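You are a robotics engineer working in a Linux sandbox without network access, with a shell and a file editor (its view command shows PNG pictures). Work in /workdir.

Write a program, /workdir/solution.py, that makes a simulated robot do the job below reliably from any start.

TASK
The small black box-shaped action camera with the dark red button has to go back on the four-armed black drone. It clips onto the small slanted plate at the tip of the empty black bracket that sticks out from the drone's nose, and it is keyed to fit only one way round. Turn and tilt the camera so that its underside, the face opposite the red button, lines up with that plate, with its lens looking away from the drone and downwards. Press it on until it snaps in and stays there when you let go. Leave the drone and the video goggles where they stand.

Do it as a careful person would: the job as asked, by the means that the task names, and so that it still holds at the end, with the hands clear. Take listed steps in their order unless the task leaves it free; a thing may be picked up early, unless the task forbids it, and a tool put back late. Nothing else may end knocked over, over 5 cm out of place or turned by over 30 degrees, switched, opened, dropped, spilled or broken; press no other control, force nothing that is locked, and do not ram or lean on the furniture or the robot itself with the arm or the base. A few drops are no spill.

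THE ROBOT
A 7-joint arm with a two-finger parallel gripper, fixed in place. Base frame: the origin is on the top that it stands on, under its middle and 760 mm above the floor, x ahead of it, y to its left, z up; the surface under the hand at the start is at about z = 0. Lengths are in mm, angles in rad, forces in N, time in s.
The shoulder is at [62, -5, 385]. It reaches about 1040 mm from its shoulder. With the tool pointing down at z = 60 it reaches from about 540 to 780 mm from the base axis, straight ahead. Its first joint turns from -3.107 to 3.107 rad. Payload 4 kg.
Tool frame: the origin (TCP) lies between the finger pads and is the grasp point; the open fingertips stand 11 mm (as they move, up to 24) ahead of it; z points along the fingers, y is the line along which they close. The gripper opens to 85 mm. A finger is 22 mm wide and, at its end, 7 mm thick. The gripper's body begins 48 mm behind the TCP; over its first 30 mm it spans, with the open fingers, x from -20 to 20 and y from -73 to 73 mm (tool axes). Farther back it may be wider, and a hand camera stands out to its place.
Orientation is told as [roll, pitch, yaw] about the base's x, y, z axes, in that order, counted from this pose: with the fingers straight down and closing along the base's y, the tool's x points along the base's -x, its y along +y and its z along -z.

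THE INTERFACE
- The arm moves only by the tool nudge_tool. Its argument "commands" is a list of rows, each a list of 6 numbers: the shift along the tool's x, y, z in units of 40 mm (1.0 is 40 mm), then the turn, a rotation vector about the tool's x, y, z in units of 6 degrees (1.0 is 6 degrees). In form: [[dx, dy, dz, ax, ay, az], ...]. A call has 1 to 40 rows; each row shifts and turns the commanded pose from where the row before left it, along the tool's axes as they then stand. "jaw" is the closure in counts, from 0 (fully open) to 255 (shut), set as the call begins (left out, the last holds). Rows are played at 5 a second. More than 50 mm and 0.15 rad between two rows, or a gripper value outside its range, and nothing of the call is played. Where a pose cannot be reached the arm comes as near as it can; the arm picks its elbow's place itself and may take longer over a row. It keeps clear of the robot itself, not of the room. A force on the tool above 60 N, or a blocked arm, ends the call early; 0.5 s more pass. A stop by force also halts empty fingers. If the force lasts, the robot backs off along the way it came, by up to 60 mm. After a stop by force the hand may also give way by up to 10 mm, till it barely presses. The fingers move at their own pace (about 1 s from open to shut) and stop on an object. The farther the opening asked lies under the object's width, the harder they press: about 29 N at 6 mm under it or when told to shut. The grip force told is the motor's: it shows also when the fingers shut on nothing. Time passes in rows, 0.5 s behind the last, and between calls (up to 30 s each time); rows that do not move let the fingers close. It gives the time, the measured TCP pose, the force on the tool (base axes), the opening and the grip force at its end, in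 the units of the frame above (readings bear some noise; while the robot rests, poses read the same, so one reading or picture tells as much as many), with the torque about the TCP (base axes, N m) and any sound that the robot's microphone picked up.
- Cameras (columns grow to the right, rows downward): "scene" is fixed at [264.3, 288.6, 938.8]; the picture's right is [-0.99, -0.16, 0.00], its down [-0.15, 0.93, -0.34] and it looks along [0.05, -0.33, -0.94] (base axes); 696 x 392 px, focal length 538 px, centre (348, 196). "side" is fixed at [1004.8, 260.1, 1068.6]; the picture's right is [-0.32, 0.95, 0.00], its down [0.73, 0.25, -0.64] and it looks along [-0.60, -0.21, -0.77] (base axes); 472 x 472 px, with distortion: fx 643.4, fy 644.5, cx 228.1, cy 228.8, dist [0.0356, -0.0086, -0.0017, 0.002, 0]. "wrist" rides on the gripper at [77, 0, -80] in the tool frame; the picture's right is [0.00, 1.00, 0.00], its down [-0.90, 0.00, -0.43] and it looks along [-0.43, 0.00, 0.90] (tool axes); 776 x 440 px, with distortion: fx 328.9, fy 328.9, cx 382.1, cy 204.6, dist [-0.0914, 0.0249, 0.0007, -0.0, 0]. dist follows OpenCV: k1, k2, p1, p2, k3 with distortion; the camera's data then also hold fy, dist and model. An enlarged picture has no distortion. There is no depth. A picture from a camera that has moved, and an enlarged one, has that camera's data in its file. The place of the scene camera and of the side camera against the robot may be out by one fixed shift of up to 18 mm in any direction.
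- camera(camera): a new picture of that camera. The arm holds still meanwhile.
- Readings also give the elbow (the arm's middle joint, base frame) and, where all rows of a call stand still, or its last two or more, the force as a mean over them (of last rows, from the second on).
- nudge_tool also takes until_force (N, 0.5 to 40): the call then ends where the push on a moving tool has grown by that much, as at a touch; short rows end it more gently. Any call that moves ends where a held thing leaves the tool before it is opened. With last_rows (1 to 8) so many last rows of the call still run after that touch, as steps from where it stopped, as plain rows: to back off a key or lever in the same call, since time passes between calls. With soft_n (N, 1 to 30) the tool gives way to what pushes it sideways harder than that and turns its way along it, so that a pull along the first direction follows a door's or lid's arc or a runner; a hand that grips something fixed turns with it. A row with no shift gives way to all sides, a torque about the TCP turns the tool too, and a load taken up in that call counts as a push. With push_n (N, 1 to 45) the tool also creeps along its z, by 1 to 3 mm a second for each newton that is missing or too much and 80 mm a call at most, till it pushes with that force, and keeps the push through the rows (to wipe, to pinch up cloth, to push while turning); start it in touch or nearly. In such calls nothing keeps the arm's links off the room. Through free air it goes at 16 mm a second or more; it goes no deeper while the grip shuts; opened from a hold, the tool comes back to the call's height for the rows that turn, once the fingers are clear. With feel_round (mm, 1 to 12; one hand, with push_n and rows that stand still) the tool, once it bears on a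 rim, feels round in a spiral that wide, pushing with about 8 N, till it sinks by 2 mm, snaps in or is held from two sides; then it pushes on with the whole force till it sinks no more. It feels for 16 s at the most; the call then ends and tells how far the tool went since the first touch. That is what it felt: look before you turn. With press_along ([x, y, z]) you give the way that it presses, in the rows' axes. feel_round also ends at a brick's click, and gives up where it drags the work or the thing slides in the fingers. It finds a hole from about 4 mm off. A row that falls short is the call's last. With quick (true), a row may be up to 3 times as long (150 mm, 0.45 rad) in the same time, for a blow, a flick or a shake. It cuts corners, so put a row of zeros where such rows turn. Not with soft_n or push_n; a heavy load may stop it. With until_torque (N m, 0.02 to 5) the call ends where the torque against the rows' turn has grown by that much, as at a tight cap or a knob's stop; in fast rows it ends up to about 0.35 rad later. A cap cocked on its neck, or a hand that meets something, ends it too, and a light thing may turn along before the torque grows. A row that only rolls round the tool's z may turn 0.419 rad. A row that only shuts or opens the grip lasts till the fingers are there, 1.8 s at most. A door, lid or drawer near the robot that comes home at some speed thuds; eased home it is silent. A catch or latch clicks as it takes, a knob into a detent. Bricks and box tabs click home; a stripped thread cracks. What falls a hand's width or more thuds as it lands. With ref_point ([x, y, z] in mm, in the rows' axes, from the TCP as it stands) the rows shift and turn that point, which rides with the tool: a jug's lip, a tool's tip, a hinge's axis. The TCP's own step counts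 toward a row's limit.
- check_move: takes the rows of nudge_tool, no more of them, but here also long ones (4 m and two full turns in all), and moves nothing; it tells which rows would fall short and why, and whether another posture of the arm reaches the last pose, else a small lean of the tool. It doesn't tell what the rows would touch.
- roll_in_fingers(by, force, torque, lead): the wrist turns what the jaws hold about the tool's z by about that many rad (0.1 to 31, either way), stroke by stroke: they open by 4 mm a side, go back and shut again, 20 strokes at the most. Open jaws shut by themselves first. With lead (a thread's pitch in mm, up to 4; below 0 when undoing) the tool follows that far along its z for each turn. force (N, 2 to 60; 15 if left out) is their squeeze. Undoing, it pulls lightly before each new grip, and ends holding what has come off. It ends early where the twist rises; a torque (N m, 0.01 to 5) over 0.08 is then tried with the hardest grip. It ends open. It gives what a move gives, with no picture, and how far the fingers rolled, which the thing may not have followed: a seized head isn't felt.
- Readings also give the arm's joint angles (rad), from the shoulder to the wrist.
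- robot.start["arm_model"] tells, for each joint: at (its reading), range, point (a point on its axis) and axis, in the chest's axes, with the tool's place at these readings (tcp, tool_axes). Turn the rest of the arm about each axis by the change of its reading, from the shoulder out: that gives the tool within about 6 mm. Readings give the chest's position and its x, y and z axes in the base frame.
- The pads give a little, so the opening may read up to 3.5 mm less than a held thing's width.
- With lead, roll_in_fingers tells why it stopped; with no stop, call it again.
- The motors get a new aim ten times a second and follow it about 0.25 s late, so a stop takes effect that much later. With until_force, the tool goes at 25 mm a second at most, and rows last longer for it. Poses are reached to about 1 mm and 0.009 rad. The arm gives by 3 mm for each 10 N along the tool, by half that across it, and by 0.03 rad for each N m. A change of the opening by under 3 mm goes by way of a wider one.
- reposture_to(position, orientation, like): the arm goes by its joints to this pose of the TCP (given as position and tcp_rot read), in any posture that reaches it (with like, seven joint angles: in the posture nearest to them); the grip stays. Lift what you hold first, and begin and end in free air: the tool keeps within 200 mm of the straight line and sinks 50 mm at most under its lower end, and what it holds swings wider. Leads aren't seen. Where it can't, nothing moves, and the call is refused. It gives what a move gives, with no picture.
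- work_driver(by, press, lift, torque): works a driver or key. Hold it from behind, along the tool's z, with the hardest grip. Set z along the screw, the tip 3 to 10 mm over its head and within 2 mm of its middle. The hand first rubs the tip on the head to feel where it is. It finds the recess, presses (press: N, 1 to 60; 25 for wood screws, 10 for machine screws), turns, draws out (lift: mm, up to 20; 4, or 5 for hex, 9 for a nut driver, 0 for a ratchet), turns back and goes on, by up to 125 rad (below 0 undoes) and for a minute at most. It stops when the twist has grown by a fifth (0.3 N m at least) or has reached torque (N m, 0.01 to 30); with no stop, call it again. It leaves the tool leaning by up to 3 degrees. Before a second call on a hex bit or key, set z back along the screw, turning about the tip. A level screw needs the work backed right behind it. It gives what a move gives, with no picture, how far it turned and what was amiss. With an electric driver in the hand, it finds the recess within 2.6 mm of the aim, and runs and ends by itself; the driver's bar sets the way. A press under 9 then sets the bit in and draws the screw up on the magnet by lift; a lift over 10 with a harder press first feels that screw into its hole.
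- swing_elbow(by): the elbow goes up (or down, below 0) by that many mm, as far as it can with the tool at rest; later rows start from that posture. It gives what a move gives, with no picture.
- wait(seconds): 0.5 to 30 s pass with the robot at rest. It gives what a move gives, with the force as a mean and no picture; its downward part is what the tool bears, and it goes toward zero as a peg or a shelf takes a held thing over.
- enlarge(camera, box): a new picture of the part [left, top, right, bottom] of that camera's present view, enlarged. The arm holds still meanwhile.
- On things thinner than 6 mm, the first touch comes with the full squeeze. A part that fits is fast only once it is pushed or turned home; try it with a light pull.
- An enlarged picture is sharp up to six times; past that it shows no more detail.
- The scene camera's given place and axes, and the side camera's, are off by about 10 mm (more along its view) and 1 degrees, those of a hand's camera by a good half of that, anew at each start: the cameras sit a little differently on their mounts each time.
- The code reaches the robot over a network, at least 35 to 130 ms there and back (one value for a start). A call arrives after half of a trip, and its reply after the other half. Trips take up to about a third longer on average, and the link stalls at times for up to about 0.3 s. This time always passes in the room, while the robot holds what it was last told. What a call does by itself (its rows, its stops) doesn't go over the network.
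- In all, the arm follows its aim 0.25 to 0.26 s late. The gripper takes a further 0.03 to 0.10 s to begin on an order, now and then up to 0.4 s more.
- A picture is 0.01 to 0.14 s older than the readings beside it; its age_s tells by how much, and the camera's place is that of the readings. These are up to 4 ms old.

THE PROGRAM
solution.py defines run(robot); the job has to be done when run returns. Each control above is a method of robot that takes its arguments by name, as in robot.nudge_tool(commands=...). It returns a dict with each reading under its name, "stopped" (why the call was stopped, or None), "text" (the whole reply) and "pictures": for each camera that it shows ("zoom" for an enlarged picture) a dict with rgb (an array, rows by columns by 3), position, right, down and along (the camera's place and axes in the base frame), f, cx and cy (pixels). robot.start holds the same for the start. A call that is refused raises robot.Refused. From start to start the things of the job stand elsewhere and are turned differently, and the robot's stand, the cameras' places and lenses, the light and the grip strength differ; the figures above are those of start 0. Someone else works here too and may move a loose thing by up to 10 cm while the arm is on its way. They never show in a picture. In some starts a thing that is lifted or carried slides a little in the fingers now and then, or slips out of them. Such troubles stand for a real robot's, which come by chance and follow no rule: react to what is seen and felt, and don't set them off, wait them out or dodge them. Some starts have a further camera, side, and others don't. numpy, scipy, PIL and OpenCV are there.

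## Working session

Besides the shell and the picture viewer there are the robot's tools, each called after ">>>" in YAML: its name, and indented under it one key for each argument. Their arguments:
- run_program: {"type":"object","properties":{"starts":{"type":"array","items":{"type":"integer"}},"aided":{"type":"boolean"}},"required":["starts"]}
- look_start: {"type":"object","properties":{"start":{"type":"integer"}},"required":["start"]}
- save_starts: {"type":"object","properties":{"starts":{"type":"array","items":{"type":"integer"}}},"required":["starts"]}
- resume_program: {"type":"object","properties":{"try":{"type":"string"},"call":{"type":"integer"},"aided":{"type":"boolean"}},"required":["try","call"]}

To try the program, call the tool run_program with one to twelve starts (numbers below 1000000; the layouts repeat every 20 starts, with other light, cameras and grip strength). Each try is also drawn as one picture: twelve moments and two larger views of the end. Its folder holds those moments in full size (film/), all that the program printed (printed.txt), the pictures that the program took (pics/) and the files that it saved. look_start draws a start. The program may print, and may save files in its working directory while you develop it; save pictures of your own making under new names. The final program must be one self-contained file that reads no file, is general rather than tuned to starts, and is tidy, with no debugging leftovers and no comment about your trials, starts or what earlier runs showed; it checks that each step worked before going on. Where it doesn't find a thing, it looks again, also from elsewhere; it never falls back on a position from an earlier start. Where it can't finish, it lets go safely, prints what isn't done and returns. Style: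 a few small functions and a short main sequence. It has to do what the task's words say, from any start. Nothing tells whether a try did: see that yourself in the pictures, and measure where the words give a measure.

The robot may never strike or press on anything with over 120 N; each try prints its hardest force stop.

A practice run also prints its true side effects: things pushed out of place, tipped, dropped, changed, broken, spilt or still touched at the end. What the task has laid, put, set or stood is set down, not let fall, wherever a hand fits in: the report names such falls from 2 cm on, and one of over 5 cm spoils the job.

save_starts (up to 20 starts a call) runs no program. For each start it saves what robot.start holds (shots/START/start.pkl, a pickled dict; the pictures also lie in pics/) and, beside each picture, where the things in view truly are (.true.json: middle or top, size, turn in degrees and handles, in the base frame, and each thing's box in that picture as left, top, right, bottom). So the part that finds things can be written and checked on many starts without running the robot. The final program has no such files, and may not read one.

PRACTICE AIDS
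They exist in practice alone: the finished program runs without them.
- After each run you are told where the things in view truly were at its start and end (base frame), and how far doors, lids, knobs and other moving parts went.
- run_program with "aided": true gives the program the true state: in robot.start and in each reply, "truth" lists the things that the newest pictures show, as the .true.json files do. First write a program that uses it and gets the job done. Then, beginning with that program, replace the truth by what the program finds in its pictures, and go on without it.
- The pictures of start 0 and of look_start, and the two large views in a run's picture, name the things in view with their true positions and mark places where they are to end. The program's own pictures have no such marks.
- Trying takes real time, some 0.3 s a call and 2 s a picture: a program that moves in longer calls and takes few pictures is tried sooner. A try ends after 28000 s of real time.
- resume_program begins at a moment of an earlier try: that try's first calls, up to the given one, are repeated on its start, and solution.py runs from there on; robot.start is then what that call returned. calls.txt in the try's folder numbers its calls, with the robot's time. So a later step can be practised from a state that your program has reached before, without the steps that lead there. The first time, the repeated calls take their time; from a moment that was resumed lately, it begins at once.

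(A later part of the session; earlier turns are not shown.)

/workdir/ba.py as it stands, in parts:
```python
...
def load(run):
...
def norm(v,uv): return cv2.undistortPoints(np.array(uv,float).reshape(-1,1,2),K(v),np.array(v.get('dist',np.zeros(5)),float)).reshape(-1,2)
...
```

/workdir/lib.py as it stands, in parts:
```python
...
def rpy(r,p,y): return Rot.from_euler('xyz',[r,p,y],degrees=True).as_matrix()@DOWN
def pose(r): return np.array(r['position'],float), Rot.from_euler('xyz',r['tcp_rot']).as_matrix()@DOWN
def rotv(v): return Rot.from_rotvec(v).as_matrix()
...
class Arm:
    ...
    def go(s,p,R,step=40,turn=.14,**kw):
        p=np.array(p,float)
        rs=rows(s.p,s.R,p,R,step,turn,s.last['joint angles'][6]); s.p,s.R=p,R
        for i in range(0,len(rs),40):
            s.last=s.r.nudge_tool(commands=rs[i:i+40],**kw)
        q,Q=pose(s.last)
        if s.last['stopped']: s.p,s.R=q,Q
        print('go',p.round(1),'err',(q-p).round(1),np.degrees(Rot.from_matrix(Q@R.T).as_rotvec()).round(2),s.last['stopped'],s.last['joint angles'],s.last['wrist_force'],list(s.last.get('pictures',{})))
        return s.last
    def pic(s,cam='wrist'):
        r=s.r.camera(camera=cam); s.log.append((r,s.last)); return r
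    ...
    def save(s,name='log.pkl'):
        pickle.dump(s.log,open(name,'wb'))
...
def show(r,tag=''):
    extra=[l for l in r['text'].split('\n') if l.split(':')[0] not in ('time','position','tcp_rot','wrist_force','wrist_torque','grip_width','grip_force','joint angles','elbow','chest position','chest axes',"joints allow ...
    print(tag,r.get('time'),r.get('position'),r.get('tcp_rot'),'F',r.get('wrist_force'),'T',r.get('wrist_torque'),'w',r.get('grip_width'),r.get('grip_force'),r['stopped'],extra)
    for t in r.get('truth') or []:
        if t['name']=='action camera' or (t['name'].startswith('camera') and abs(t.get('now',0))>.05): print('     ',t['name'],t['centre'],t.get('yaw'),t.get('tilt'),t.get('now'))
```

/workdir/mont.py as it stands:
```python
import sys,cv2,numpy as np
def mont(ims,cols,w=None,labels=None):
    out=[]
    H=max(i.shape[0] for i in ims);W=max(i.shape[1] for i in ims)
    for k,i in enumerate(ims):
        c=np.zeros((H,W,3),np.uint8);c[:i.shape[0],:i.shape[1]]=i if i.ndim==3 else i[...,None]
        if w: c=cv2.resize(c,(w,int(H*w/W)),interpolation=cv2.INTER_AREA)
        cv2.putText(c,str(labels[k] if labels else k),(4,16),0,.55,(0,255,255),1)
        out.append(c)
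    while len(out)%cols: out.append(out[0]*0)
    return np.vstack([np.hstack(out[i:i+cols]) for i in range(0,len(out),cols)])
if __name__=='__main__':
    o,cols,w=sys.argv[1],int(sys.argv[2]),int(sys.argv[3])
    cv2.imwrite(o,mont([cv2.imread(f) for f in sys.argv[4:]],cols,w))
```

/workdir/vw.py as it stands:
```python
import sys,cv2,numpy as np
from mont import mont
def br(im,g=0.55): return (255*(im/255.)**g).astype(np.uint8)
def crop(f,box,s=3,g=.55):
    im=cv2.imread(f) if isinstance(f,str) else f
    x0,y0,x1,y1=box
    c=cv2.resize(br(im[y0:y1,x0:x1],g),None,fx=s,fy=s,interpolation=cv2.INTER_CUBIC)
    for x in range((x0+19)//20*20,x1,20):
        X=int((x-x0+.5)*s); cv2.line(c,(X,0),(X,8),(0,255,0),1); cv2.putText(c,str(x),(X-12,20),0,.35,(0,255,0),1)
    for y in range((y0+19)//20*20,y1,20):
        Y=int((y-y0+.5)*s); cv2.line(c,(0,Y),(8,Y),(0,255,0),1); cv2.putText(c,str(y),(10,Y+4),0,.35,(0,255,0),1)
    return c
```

>>> resume_program:
  try: "006_start1"
  call: 29
  aided: true

```text
start 1: the program ran to its end; ended at 65 s after 14 calls; force stops 0; side effects: none; picture: runs/007_start1/film.png
truly, at the start (base frame, mm): camera tilt mount middle [557.0, -110.0, 145.0], turned to -0.0 degrees (shut 0.0, open 45.0); camera record button middle [330.0, 180.0, 46.0], slid to -0.0 (shut 0.0, open 1.0); camera power button middle [384.0, 180.0, 24.0], slid to -0.0 (shut 0.0, open 1.0); action camera middle [350.0, 175.0, 23.0], turned 0.0 degrees; front right motor middle [327.0, -87.0, 210.0], turned to -0.0 degrees (shut 0.0, open 360.0)
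truly, at the end (base frame, mm): camera tilt mount middle [557.0, -110.0, 145.0], turned to 0.2 degrees (shut 0.0, open 45.0); camera record button middle [577.0, -59.0, 146.0], slid to -0.0 (shut 0.0, open 1.0); action camera middle [557.0, -81.0, 142.0], turned 180.0 degrees; camera power button middle [523.0, -81.0, 146.0], slid to -0.0 (shut 0.0, open 1.0); goggles antenna middle [671.0, -168.0, 125.0], turned -170.0 degrees; drone bind button middle [506.0, -272.0, 204.0], slid to -0.0 (shut 0.0, open 1.0); goggles band down button middle [595.0, -178.0, 83.0], slid to -0.0 (shut 0.0, open 1.0); goggles channel down button middle [580.0, -181.0, 83.0], slid to -0.0 (shut 0.0, open 1.0); goggles menu button middle [614.0, -174.0, 83.0], slid to -0.0 (shut 0.0, open 1.0); goggles band up button middle [626.0, -172.0, 83.0], slid to -0.0 (shut 0.0, open 1.0); goggles channel up button middle [637.0, -170.0, 83.0], slid to -0.0 (shut 0.0, open 1.0); goggles power button middle [649.0, -167.0, 83.0], slid to -0.0 (shut 0.0, open 1.0); goggles search button middle [683.0, -160.0, 83.0], slid to -0.0 (shut 0.0, open 1.0); video goggles middle [615.0, -107.0, 43.0], turned -170.0 degrees; goggles top strap middle [602.0, -3.0, 41.0]; quadcopter drone middle [553.0, -323.0, 134.0], turned 180.0 degrees
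truly, parts that move: camera tilt mount turns from 0 (shut) to 45 (open) degrees: -0 at the start, -0 to 0.2 on the way, 0.2 at the end; camera record button slides from 0 (shut) to 1 (open) mm: -0 at the start, -0 to -0 on the way, -0 at the end; camera power button slides from 0 (shut) to 1 (open) mm: -0 at the start, -0 to -0 on the way, -0 at the end; front right motor turns from 0 (shut) to 360 (open) degrees: -0 at the start, -0 to -0 on the way, -0 at the end; transmitter bind button slides from 0 (shut) to 1 (open) mm: -0 at the start, -0 to -0 on the way, -0 at the end; transmitter beeper button slides from 0 (shut) to 1 (open) mm: -0 at the start, -0 to -0 on the way, -0 at the end; transmitter power button slides from 0 (shut) to 1 (open) mm: -0 at the start, -0 to -0 on the way, -0 at the end; transmitter calibrate button slides from 0 (shut) to 1 (open) mm: -0 at the start, -0 to -0 on the way, -0 at the end
pull 47.1 [568.9, -71.7, 144.5] [1.567, -0.001, 3.14] F [-1.3, 2.2, -2.6] T [0.02, -0.02, 0.02] w 30.7 28.8 None ['mean force: [-0.79, 2.55, -2.43]']
      camera tilt mount [557.0, -110.0, 145.0] None None 0.2
      action camera [557.0, -81.0, 142.0] 180.0 90 None
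pull 48.5 [568.9, -71.7, 144.6] [1.567, -0.001, 3.14] F [-1.9, -2.6, -3.0] T [0.06, 0.0, 0.07] w 30.7 28.6 None ['mean force: [-1.8, -1.28, -3.27]']
      camera tilt mount [557.0, -110.0, 145.0] None None 0.2
      action camera [557.0, -81.0, 142.0] 180.0 90 None
pull 50.0 [568.9, -71.7, 144.6] [1.567, -0.001, 3.138] F [-2.0, -2.9, -3.5] T [0.11, -0.03, 0.11] w 30.7 28.3 None ['mean force: [-0.74, -3.98, -4.0]']
      camera tilt mount [557.0, -110.0, 145.0] None None 0.2
      action camera [557.0, -81.0, 142.0] 180.0 90 None
pull 51.4 [568.9, -71.7, 144.6] [1.567, -0.001, 3.138] F [-0.1, -6.0, -3.9] T [0.1, -0.02, 0.11] w 30.7 29.1 None ['mean force: [0.36, -6.11, -4.25]']
      camera tilt mount [557.0, -110.0, 145.0] None None 0.2
      action camera [557.0, -81.0, 142.0] 180.0 90 None
back 52.8 [568.9, -71.7, 144.6] [1.567, -0.001, 3.138] F [-0.8, -4.3, -3.8] T [0.1, -0.02, 0.09] w 30.7 29.3 None ['mean force: [-0.93, -3.9, -3.92]']
      camera tilt mount [557.0, -110.0, 145.0] None None 0.2
      action camera [557.0, -81.0, 142.0] 180.0 90 None
open 55.1 [568.9, -71.8, 144.5] [1.567, -0.001, 3.138] F [-0.1, 0.2, 0.0] T [-0.01, 0.0, -0.03] w 48.5 0.1 None ['mean force: [0.02, -0.02, -0.06]']
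      camera tilt mount [557.0, -110.0, 145.0] None None 0.2
      action camera [557.0, -81.0, 142.0] 180.0 90 None
out 57.3 [569.1, 10.5, 144.5] [1.566, -0.003, 3.14] F [0.4, 1.1, -0.2] T [0.02, 0.0, -0.01] w 48.5 0.0 None []
      camera tilt mount [557.0, -110.0, 145.0] None None 0.2
      action camera [557.0, -81.0, 142.0] 180.0 90 None
go [557.  -12.5 209.8] err [0.  0.3 2. ] [-0.09  0.   -0.01] None [0.592, 0.883, 0.344, 1.518, 0.529, 1.121, 0.922] [0.2, 0.7, -0.5] []
 None None None F None T None w None None None ['taken']
      camera tilt mount [557.0, -110.0, 145.0] None None 0.2
      action camera [557.0, -81.0, 142.0] 180.0 90 None
go [578.9 -90.  272.7] err [-1.3  1.8  3.3] [-0.29  0.11  0.09] None [0.066, 0.637, 0.398, 1.428, -0.251, 1.127, 0.372] [-0.4, 0.5, 0.3] []
 None None None F None T None w None None None ['taken']
      camera tilt mount [557.0, -110.0, 145.0] None None 0.2
      action camera [557.0, -81.0, 142.0] 180.0 90 None
```

```bash
cd /workdir; python3 - <<'E'
from vw import *
import glob
fs=sorted(glob.glob('runs/007_start1/pics/*.png'))
fs=[f for f in fs if 'zoom' in f or 'wrist' in f][-5:]
fs=[fs[0],fs[2],fs[4]]+['runs/005_start1/pics/016_wrist.png','runs/005_start1/pics/017_zoom.png','runs/005_start2/pics/016_wrist.png']
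cv2.imwrite('view/a.png',mont([br(cv2.imread(f),.7) for f in fs],3,520,[f[-13:-4] for f in fs]))
E
```

```text
(no output)
```

View /workdir/view/a.png

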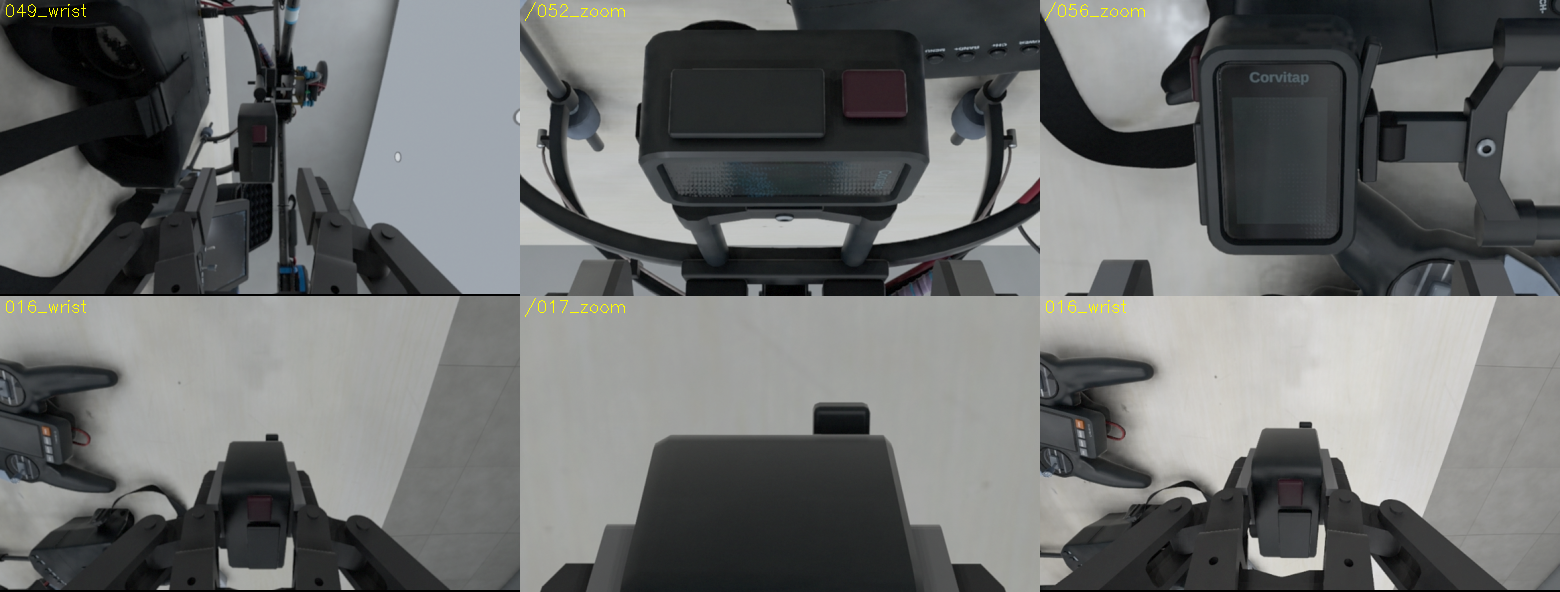

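```bash
cd /workdir; cat >> lib.py <<'E'
class Eye:
    def __init__(s,a):
        s.a=a; w=a.r.start['pictures']['wrist']; p,R=pose(a.r.start)
        s.t=R.T@(w['position']-p); s.Q=R.T@np.array([w['right'],w['down'],w['along']]).T; s.w=w
        s.lean=np.degrees(np.arctan2(-s.Q[0,2],s.Q[2,2]))
    def aim(s,target,az,dep,d):
        R=rpy(0,dep-90+s.lean,az)
        s.a.go(np.array(target)-d*R@s.Q[:,2]-R@s.t,R); s.a.still()
    def zoom(s,target,half):
        p,R=pose(s.a.last);X=(R@s.Q).T@(np.array(target)-p-R@s.t);w=s.w
        u,v=w['cx']+w['f']*X[0]/X[2],w['cy']+w['f']*X[1]/X[2];r=w['f']*half/X[2]
        return s.a.zoom([int(max(0,u-r*776/440)),int(max(0,v-r)),int(min(776,u+r*776/440)),int(min(440,v+r))])
def _still(s,n=2,**kw):
    s.last=s.r.nudge_tool(commands=[[0.]*6]*n,**kw); return s.last
Arm.still=_still
E
sed -i "s/^        print('go',/        if s.last['stopped'] or np.linalg.norm(q-p)>4: print('go',/" lib.py
cat > body.py <<'E'
def truth(r,name):
    return next((t for t in r.get('truth') or [] if t['name']==name),None)
def run(robot):
    a=Arm(robot); e=Eye(a)
    M=np.array(truth(robot.start,'camera tilt mount')['centre'])+[.2,4,0]
    a.go([*a.p[:2],420],a.R)
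    C=None
    for az in (-25,0,25):
        e.aim([420*np.cos(np.radians(az)),420*np.sin(np.radians(az)),0],az+180,90,520)
        r=a.pic(); C=truth(r,'action camera') or C
    c=np.array(C['centre']);az=np.degrees(np.arctan2(c[1],c[0]))+180
    for da,dep,d in((0,90,380),(-75,60,400),(75,60,400),(20,65,200)):
        e.aim(c,az+da,dep,d); r=e.zoom(c,60); C=truth(r,'action camera') or C; c=np.array(C['centre'])
    a.go([*a.p[:2],330],a.R)
    for az,dep,d in((180,80,270),(-120,50,250),(-90,22,220)):
        e.aim(M+[0,-25,0],az,dep,d); e.zoom(M+[0,-25,0],55)
    a.go([450,120,300],rpy(0,0,-90))
    for k in range(3):
        R=rpy(0,0,C['yaw']);Y=Rot.from_euler('z',C['yaw'],degrees=True).as_matrix();g=np.array(C['centre'])+Y@[-12,3.3,0];g[2]=33
        a.go(g+[0,0,75],R,jaw=60); a.still(); r=e.zoom(C['centre'],55); D=truth(r,'action camera') or C
        if np.linalg.norm(np.subtract(D['centre'],C['centre']))<2: break
        print('moved',C,D); C=D
    a.go(g,R,step=20); a.still(); a.pic()
    def hand(tag):
        a.still(); p,R=pose(a.last); r=e.zoom(p+R@[-5,0,3],42); t=truth(r,'action camera')
        print(tag,a.last['time'],a.last['grip_width'],a.last['grip_force'],t and (R.T@(t['centre']-p)).round(1),t and (t['yaw'],t['tilt']),a.last['joint angles'])
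    a.still(4,jaw=255); hand('shut')
    a.go(g+[0,0,60],R); hand('lift')
    Rf=np.array([[1,0,0],[0,0,-1],[0,1,0.]])
    a.go([M[0]-80,150,170],rpy(0,0,180)); hand('turned')
    a.go(M+[-10,110,75],rotv([-np.radians(30),0,0])@Rf if 0 else rotv([np.radians(30),0,0])@Rf); hand('oblique'); a.pic(); e.zoom(M+[0,-25,0],55)
    a.go(M+[12,33+25,0],Rf,step=25); hand('standoff'); a.pic()
    a.save()
    r=robot.nudge_tool(commands=[[0,0,2/40,0,0,0]]*16,until_force=8); a.last=r; show(r)
    a.still(4,jaw=110)
    r=robot.nudge_tool(commands=[[0,0,-.25,0,0,0]]*8)
E
cat lib.py body.py > solution.py; python3 -c "
from lib import *
Rf=np.array([[1,0,0],[0,0,-1],[0,1,0.]]);print((rotv([np.radians(30),0,0])@Rf).round(2))"
```

```text
[[ 1.    0.    0.  ]
 [ 0.   -0.5  -0.87]
 [ 0.    0.87 -0.5 ]]
```

>>> run_program:
  starts: [0,4,8]
  aided: true

```text
start 0: the program ran to its end; ended at 74 s after 60 calls; force stops 0; side effects: none; picture: runs/008_start0/film.png
truly, at the start (base frame, mm): camera tilt mount middle [557.0, -110.0, 145.0], turned to -0.0 degrees (shut 0.0, open 45.0); drone bind button middle [506.0, -272.0, 204.0], slid to -0.0 (shut 0.0, open 1.0); goggles antenna middle [671.0, -168.0, 125.0], turned -170.0 degrees; goggles channel down button middle [580.0, -181.0, 83.0], slid to -0.0 (shut 0.0, open 1.0); front right motor middle [327.0, -87.0, 210.0], turned to -0.0 degrees (shut 0.0, open 360.0); goggles band down button middle [595.0, -178.0, 83.0], slid to -0.0 (shut 0.0, open 1.0); goggles channel up button middle [637.0, -170.0, 83.0], slid to -0.0 (shut 0.0, open 1.0); goggles power button middle [649.0, -167.0, 83.0], slid to -0.0 (shut 0.0, open 1.0); quadcopter drone middle [553.0, -323.0, 134.0], turned 180.0 degrees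; throttle stick middle [430.0, -142.0, 68.0], turned to -25.0 degrees (shut -25.0, open 25.0); goggles search button middle [683.0, -160.0, 83.0], slid to -0.0 (shut 0.0, open 1.0); front left motor middle [787.0, -87.0, 210.0], turned to -0.0 degrees (shut 0.0, open 360.0); video goggles middle [615.0, -107.0, 43.0], turned -170.0 degrees; yaw gimbal middle [427.0, -151.0, 52.0], turned to 0.0 degrees (shut 0.0, open 25.0); transmitter calibrate button middle [407.0, -94.0, 57.0], slid to -0.0 (shut 0.0, open 1.0); transmitter mode switch middle [421.0, -194.0, 61.0], turned to -22.0 degrees (shut -22.0, open 22.0)
truly, at the end (base frame, mm): camera tilt mount middle [557.0, -110.0, 145.0], turned to -0.0 degrees (shut 0.0, open 45.0); camera record button middle [577.0, -59.0, 146.0], slid to -0.0 (shut 0.0, open 1.0); action camera middle [557.0, -81.0, 142.0], turned 180.0 degrees; camera power button middle [523.0, -81.0, 146.0], slid to -0.0 (shut 0.0, open 1.0); goggles top strap middle [602.0, -3.0, 41.0]; second goggles side strap middle [511.0, 3.0, 17.0]; goggles head pad middle [590.0, 47.0, 4.0], turned -170.0 degrees; first goggles side strap middle [674.0, 34.0, 18.0]; video goggles middle [615.0, -107.0, 43.0], turned -170.0 degrees; goggles band down button middle [595.0, -178.0, 83.0], slid to -0.0 (shut 0.0, open 1.0); goggles menu button middle [614.0, -174.0, 83.0], slid to -0.0 (shut 0.0, open 1.0); goggles band up button middle [626.0, -172.0, 83.0], slid to -0.0 (shut 0.0, open 1.0); goggles channel down button middle [580.0, -181.0, 83.0], slid to -0.0 (shut 0.0, open 1.0); goggles channel up button middle [637.0, -170.0, 83.0], slid to -0.0 (shut 0.0, open 1.0); second receiver stub antenna middle [721.0, -12.0, 12.0], turned to -0.0 degrees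 (shut 0.0, open 90.0); goggles power button middle [649.0, -167.0, 83.0], slid to -0.0 (shut 0.0, open 1.0)
truly, parts that move: camera tilt mount turns from 0 (shut) to 45 (open) degrees: -0 at the start, -0 to -0 on the way, -0 at the end; drone bind button slides from 0 (shut) to 1 (open) mm: -0 at the start, -0 to -0 on the way, -0 at the end; goggles channel down button slides from 0 (shut) to 1 (open) mm: -0 at the start, -0 to -0 on the way, -0 at the end; front right motor turns from 0 (shut) to 360 (open) degrees: -0 at the start, -0 to -0 on the way, -0 at the end; goggles band down button slides from 0 (shut) to 1 (open) mm: -0 at the start, -0 to -0 on the way, -0 at the end; goggles channel up button slides from 0 (shut) to 1 (open) mm: -0 at the start, -0 to -0 on the way, -0 at the end; goggles power button slides from 0 (shut) to 1 (open) mm: -0 at the start, -0 to -0 on the way, -0 at the end; throttle stick turns from -25 (shut) to 25 (open) degrees: -25 at the start, -25 to -25 on the way, -25 at the end
shut 51.9 30.8 28.4 [-12.3  -2.5  10.1] (0.0, 0) [0.548, 0.867, -0.019, 2.243, 0.36, 0.035, 2.224]
lift 53.9 30.8 28.3 [-11.9  -3.4  10.1] (0.0, 0) [0.49, 0.691, -0.094, 2.248, 0.281, 0.213, 2.304]
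turned 60.1 30.8 28.6 [-12.1  -2.7  10. ] (-180.0, 0) [0.815, 0.723, 0.723, 1.859, -0.653, 0.812, 0.253]
oblique 63.3 30.8 28.6 [-12.4  -3.1   9.7] (180.0, 60) [1.054, 1.293, 1.147, 1.461, -0.087, 1.157, -0.206]
go [569.2 -48.  145. ] err [ 2.7 -1.9 -2.4] [-0.01  0.   -0.09] None [0.97, 1.815, 1.211, 1.157, 0.012, 1.346, -0.435] [1.3, -0.3, -1.5] []
standoff 66.0 30.8 29.0 [-12.8  -2.8   9.5] (180.0, 90) [0.972, 1.813, 1.211, 1.157, 0.012, 1.346, -0.435]
 69.8 [569.6, -71.0, 144.6] [1.571, 0.0, -3.141] F [-1.6, 0.2, -1.1] T [0.0, 0.01, 0.11] w 30.8 29.3 stopped in row 15: the force on the tool changed by as much as was asked; the commanded pose now lies on the row's line, as far along as the tool got ['heard: snap', "stopped in row 15: the force on the tool changed by as much as was asked; the commanded pose now lies on the row's line, as far along as the tool got"]
      action camera [557.0, -81.0, 142.0] 180.0 90 None

start 4: the program ran to its end; ended at 74 s after 60 calls; force stops 0; side effects: action camera is still touched; picture: runs/008_start4/film.png
truly, at the start (base frame, mm): camera tilt mount middle [507.0, -110.0, 145.0], turned to -0.0 degrees (shut 0.0, open 45.0); camera record button middle [280.0, 180.0, 46.0], slid to -0.0 (shut 0.0, open 1.0); action camera middle [300.0, 175.0, 23.0], turned 0.0 degrees; goggles head pad middle [540.0, 47.0, 4.0], turned -171.0 degrees; goggles top strap middle [552.0, -3.0, 41.0]; first goggles side strap middle [624.0, 34.0, 18.0]; second goggles side strap middle [461.0, 2.0, 17.0]; video receiver middle [706.0, 40.0, 10.0], turned -156.0 degrees; front right motor middle [277.0, -87.0, 210.0], turned to -0.0 degrees (shut 0.0, open 360.0)
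truly, at the end (base frame, mm): camera tilt mount middle [507.0, -110.0, 145.0], turned to 0.0 degrees (shut 0.0, open 45.0); camera record button middle [536.0, 23.0, 141.0], slid to -0.0 (shut 0.0, open 1.0); action camera middle [516.0, 1.0, 137.0], turned -180.0 degrees; goggles top strap middle [552.0, -3.0, 41.0]; second goggles side strap middle [461.0, 2.0, 17.0]; goggles head pad middle [540.0, 47.0, 4.0], turned -171.0 degrees; first goggles side strap middle [624.0, 34.0, 18.0]; video goggles middle [565.0, -107.0, 43.0], turned -170.0 degrees; second receiver stub antenna middle [671.0, -13.0, 12.0], turned to -0.0 degrees (shut 0.0, open 90.0); goggles menu button middle [564.0, -175.0, 83.0], slid to -0.0 (shut 0.0, open 1.0); goggles band down button middle [545.0, -178.0, 83.0], slid to -0.0 (shut 0.0, open 1.0); goggles band up button middle [576.0, -173.0, 83.0], slid to -0.0 (shut 0.0, open 1.0); goggles channel down button middle [530.0, -181.0, 83.0], slid to -0.0 (shut 0.0, open 1.0); goggles channel up button middle [587.0, -170.0, 83.0], slid to -0.0 (shut 0.0, open 1.0); goggles power button middle [599.0, -168.0, 83.0], slid to -0.0 (shut 0.0, open 1.0); goggles antenna middle [621.0, -168.0, 125.0], turned -170.0 degrees
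truly, parts that move: camera tilt mount turns from 0 (shut) to 45 (open) degrees: -0 at the start, -0 to -0 on the way, 0 at the end; camera record button slides from 0 (shut) to 1 (open) mm: -0 at the start, -0 to -0 on the way, -0 at the end; front right motor turns from 0 (shut) to 360 (open) degrees: -0 at the start, -0 to -0 on the way, -0 at the end; gps mast turns from 0 (shut) to 80 (open) degrees: -0 at the start, -0 to -0 on the way, -0 at the end; throttle stick turns from -25 (shut) to 25 (open) degrees: -25 at the start, -25 to -25 on the way, -25 at the end; pitch stick turns from 0 (shut) to 25 (open) degrees: 0 at the start, 0 to 0 on the way, 0 at the end; outer telemetry antenna turns from 0 (shut) to 90 (open) degrees: 0 at the start, 0 to 0 on the way, 0 at the end; transmitter volume knob turns from 0 (shut) to 240 (open) degrees: 0 at the start, 0 to 0 on the way, 0 at the end
] [0.2, -0.2, -0.5] []
go [305.4 181.8 330. ] err [5.3 1.8 6.4] [ 0.05 -0.04 -0.03] None [-0.017, 0.138, -0.716, 1.991, 0.101, 1.04, 0.133] [1.2, 0.9, 0.6] []
go [ 501.6 -130.7  313.7] err [3.1 3.  6.2] [ 0.    0.04 -0.09] None [-0.595, 0.311, -0.326, 1.843, 0.03, 0.745, 0.276] [-0.1, -0.7, -0.7] []
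go [540.3 -73.2 278.6] err [2.9 1.  6.3] [0.   0.13 0.11] None [-0.248, 0.658, -0.407, 1.417, 0.468, 1.3, 0.778] [-0.6, 0.9, -0.4] []
go [507.  -37.3 220.4] err [ 2.9 -0.7  7.1] [-0.25 -0.21 -0.1 ] None [0.161, 0.764, -0.318, 1.71, 0.934, 1.286, 0.574] [0.8, -0.4, 0.6] []
go [450. 120. 300.] err [3.7 0.3 6.4] [-0.29 -0.29 -0.3 ] None [-0.194, 0.436, -0.691, 1.758, 0.323, 1.059, 0.955] [0.5, -0.5, 0.3] []
go [288.  178.3 108. ] err [3.1 0.  6.5] [-0.23 -0.11  0.11] None [0.182, 0.717, -0.656, 2.349, 1.173, 0.456, 1.302] [-0.7, 0.9, -0.8] []
go [288.  178.3  33. ] err [4.7 1.3 5.2] [-0.23 -0.06 -0.06] None [0.332, 0.925, -0.442, 2.347, 1.784, 0.361, 0.731] [0.3, 0.3, -0.7] []
shut 52.7 31.4 20.2 [-6.9 -2.9 16.2] (1.0, 0) [0.33, 0.923, -0.443, 2.347, 1.785, 0.361, 0.73]
go [288.  178.3  93. ] err [3.8 0.7 6.6] [-0.11  0.06 -0.11] None [0.216, 0.754, -0.604, 2.351, 1.265, 0.421, 1.218] [0.6, 0.5, -1.9] []
lift 54.9 31.4 19.7 [-7.1 -3.3 16.2] (1.0, 0) [0.216, 0.756, -0.602, 2.351, 1.271, 0.419, 1.215]
go [427.2 150.  170. ] err [4.  0.3 5.8] [ 0.23 -0.   -0.32] None [0.302, 0.557, -0.106, 1.979, 0.094, 0.609, -0.475] [0.5, 0.7, -1.6] []
turned 61.0 31.4 19.4 [-7.  -2.8 15.8] (-179.0, 0) [0.302, 0.559, -0.108, 1.979, 0.094, 0.607, -0.473]
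go [497.2   4.  220. ] err [4.9 0.1 6.2] [-0.16 -0.11 -0.32] None [0.768, 0.955, 0.367, 1.599, 0.628, 1.272, -0.867] [-0.3, -0.7, -0.5] []
oblique 64.2 31.4 19.8 [-6.8 -3.  16.8] (-180.0, 60) [0.766, 0.951, 0.365, 1.6, 0.627, 1.269, -0.867]
go [519.2 -48.  145. ] err [ 4.4 -1.8  6.3] [-0.01 -0.17 -0.21] None [0.777, 1.48, 0.473, 1.347, 0.73, 1.464, -1.018] [0.6, 0.2, -0.5] []
standoff 66.7 31.4 19.2 [-6.7 -3.  15.7] (-180.0, 90) [0.777, 1.478, 0.473, 1.351, 0.728, 1.463, -1.019]
 69.9 [523.0, -66.1, 149.5] [1.57, 0.002, 3.138] F [-1.1, 0.2, -0.4] T [0.04, 0.01, 0.01] w 31.4 20.1 stopped in row 13: the force on the tool changed by as much as was asked; the commanded pose now lies on the row's line, as far along as the tool got ["stopped in row 13: the force on the tool changed by as much as was asked; the commanded pose now lies on the row's line, as far along as the tool got"]
      action camera [516.0, -82.0, 146.0] 180.0 90 None

start 8: the program ran to its end; ended at 76 s after 60 calls; force stops 0; side effects: none; picture: runs/008_start8/film.png
truly, at the start (base frame, mm): camera tilt mount middle [557.0, -110.0, 145.0], turned to -0.0 degrees (shut 0.0, open 45.0); drone bind button middle [506.0, -272.0, 204.0], slid to -0.0 (shut 0.0, open 1.0); quadcopter drone middle [553.0, -323.0, 134.0], turned 180.0 degrees; front right motor middle [327.0, -87.0, 210.0], turned to -0.0 degrees (shut 0.0, open 360.0); goggles channel down button middle [580.0, -181.0, 83.0], slid to -0.0 (shut 0.0, open 1.0); goggles band down button middle [595.0, -178.0, 83.0], slid to -0.0 (shut 0.0, open 1.0); goggles antenna middle [671.0, -168.0, 125.0], turned -170.0 degrees; goggles channel up button middle [637.0, -170.0, 83.0], slid to -0.0 (shut 0.0, open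 1.0); throttle stick middle [430.0, -142.0, 68.0], turned to -25.0 degrees (shut -25.0, open 25.0); transmitter mode switch middle [421.0, -194.0, 61.0], turned to -22.0 degrees (shut -22.0, open 22.0); gps mast middle [555.0, -426.0, 290.0], turned to -0.0 degrees (shut 0.0, open 80.0); yaw gimbal middle [427.0, -151.0, 52.0], turned to 0.0 degrees (shut 0.0, open 25.0); goggles search button middle [682.0, -161.0, 83.0], slid to -0.0 (shut 0.0, open 1.0); transmitter arm switch middle [410.0, -208.0, 60.0], turned to -22.0 degrees (shut -22.0, open 22.0); transmitter calibrate button middle [407.0, -94.0, 57.0], slid to -0.0 (shut 0.0, open 1.0); transmitter volume knob middle [399.0, -196.0, 56.0], turned to 0.0 degrees (shut 0.0, open 240.0)
truly, at the end (base frame, mm): camera tilt mount middle [557.0, -110.0, 145.0], turned to -0.0 degrees (shut 0.0, open 45.0); camera record button middle [577.0, -59.0, 146.0], slid to -0.0 (shut 0.0, open 1.0); action camera middle [557.0, -81.0, 142.0], turned 180.0 degrees; camera power button middle [523.0, -81.0, 146.0], slid to -0.0 (shut 0.0, open 1.0); goggles top strap middle [602.0, -3.0, 41.0]; second goggles side strap middle [511.0, 2.0, 17.0]; goggles head pad middle [590.0, 47.0, 4.0], turned -171.0 degrees; first goggles side strap middle [674.0, 34.0, 18.0]; video goggles middle [615.0, -107.0, 43.0], turned -170.0 degrees; goggles band down button middle [595.0, -178.0, 83.0], slid to -0.0 (shut 0.0, open 1.0); goggles menu button middle [614.0, -175.0, 83.0], slid to -0.0 (shut 0.0, open 1.0); goggles channel down button middle [580.0, -181.0, 83.0], slid to -0.0 (shut 0.0, open 1.0); goggles band up button middle [626.0, -173.0, 83.0], slid to -0.0 (shut 0.0, open 1.0); goggles channel up button middle [637.0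, -170.0, 83.0], slid to -0.0 (shut 0.0, open 1.0); second receiver stub antenna middle [721.0, -13.0, 12.0], turned to -0.0 degrees (shut 0.0, open 90.0); goggles power button middle [649.0, -168.0, 83.0], slid to -0.0 (shut 0.0, open 1.0)
truly, parts that move: camera tilt mount turns from 0 (shut) to 45 (open) degrees: -0 at the start, -0 to -0 on the way, -0 at the end; drone bind button slides from 0 (shut) to 1 (open) mm: -0 at the start, -0 to -0 on the way, -0 at the end; front right motor turns from 0 (shut) to 360 (open) degrees: -0 at the start, -0 to -0 on the way, -0 at the end; goggles channel down button slides from 0 (shut) to 1 (open) mm: -0 at the start, -0 to -0 on the way, -0 at the end; goggles band down button slides from 0 (shut) to 1 (open) mm: -0 at the start, -0 to -0 on the way, -0 at the end; goggles channel up button slides from 0 (shut) to 1 (open) mm: -0 at the start, -0 to -0 on the way, -0 at the end; throttle stick turns from -25 (shut) to 25 (open) degrees: -25 at the start, -25 to -25 on the way, -25 at the end; transmitter mode switch turns from -22 (shut) to 22 (open) degrees: -22 at the start, -22 to -22 on the way, -22 at the end
shut 53.9 30.7 25.5 [-12.3  -3.   10. ] (0.0, 0) [0.55, 0.869, -0.023, 2.243, 0.545, 0.037, 2.032]
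lift 56.0 30.7 25.6 [-12.3  -3.5   9.8] (0.0, 0) [0.454, 0.703, -0.154, 2.246, 0.463, 0.225, 2.114]
turned 62.2 30.7 25.3 [-12.7  -3.1  11.2] (-180.0, 3) [0.737, 0.684, 0.588, 1.864, -0.539, 0.752, 0.152]
oblique 65.7 30.7 25.8 [-13.2  -3.1  10.6] (-178.0, 60) [1.019, 1.241, 1.045, 1.454, 0.024, 1.155, -0.298]
standoff 68.4 30.7 25.6 [-12.3  -3.4  11. ] (-178.0, 90) [0.948, 1.756, 1.098, 1.162, 0.136, 1.351, -0.517]
 72.1 [569.7, -70.7, 144.5] [1.571, -0.002, 3.126] F [1.0, 0.4, -1.3] T [-0.03, 0.0, -0.3] w 30.7 25.6 stopped in row 15: the force on the tool changed by as much as was asked; the commanded pose now lies on the row's line, as far along as the tool got ['heard: snap', "stopped in row 15: the force on the tool changed by as much as was asked; the commanded pose now lies on the row's line, as far along as the tool got"]
      action camera [557.0, -81.0, 142.0] -180.0 90 None
```

```bash
cd /workdir; head -5 runs/008_start4/printed.txt | cut -c1-400; python3 - <<'E'
from vw import *
import glob,pickle
L=pickle.load(open('runs/008_start4/log.pkl','rb'))
for r,l in L[:7]: print(l['position'],l['joint angles'])
fs=sorted(glob.glob('runs/008_start8/pics/*.png'))[3:]
cv2.imwrite('view/a.png',mont([br(cv2.imread(f),.8)[:440] for f in fs],4,420,[f[-13:-4] for f in fs]))
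E
```

```text
go [269.7 157.9 298.1] err [4.2 0.  5.3] [-0.03  0.06 -0.14] None [0.129, -0.258, -0.445, 2.531, -0.213, 0.41, 0.117] [0.2, 0.4, 0.4] []
go [383.7  92.7 296. ] err [3.6 0.8 5.8] [ 0.02 -0.14 -0.28] None [-0.021, 0.25, -0.286, 1.955, 0.002, 0.984, -1.045] [0.5, -0.4, 0.1] []
go [268.6 288.1 296. ] err [ 4.8 -0.4  6.8] [ 0.02  0.01 -0.2 ] None [0.311, 0.422, -0.911, 1.874, 0.426, 1.103, 0.435] [0.3, -0.7, -1.6] []
go [305.4 181.8 124. ] err [5.1 0.3 6.1] [ 0.01  0.36 -0.26] None [0.365, 0.592, -0.34, 2.297, 0.59, 0.33, -0.34] [0.2, -0.2, -0.5] []
go [305.4 181.8 330. ] err [5.3 1.8 6.4] [ 0.05 -0.04 -0.03] None [-0.017, 0.138, -0.716, 1.991, 0.101, 1.04, 0.133] [1.2, 0.9, 0.6] []
[349.9, -161.6, 415.9] [-0.03, -0.276, 0.391, 2.138, 0.145, 0.817, -0.079]
[386.1, 1.8, 415.6] [0.169, -0.26, 0.12, 2.142, 0.072, 0.815, -0.082]
[349.4, 163.0, 413.9] [0.37, -0.237, -0.138, 2.131, -0.002, 0.799, -0.077]
[274.0, 158.2, 303.6] [0.133, -0.258, -0.442, 2.529, -0.213, 0.41, 0.119]
[386.9, 93.4, 301.6] [-0.021, 0.25, -0.288, 1.955, 0.002, 0.986, -1.045]
[273.3, 287.7, 302.7] [0.312, 0.422, -0.909, 1.874, 0.426, 1.103, 0.433]
[310.6, 182.3, 130.6] [0.37, 0.588, -0.337, 2.297, 0.592, 0.33, -0.342]
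```

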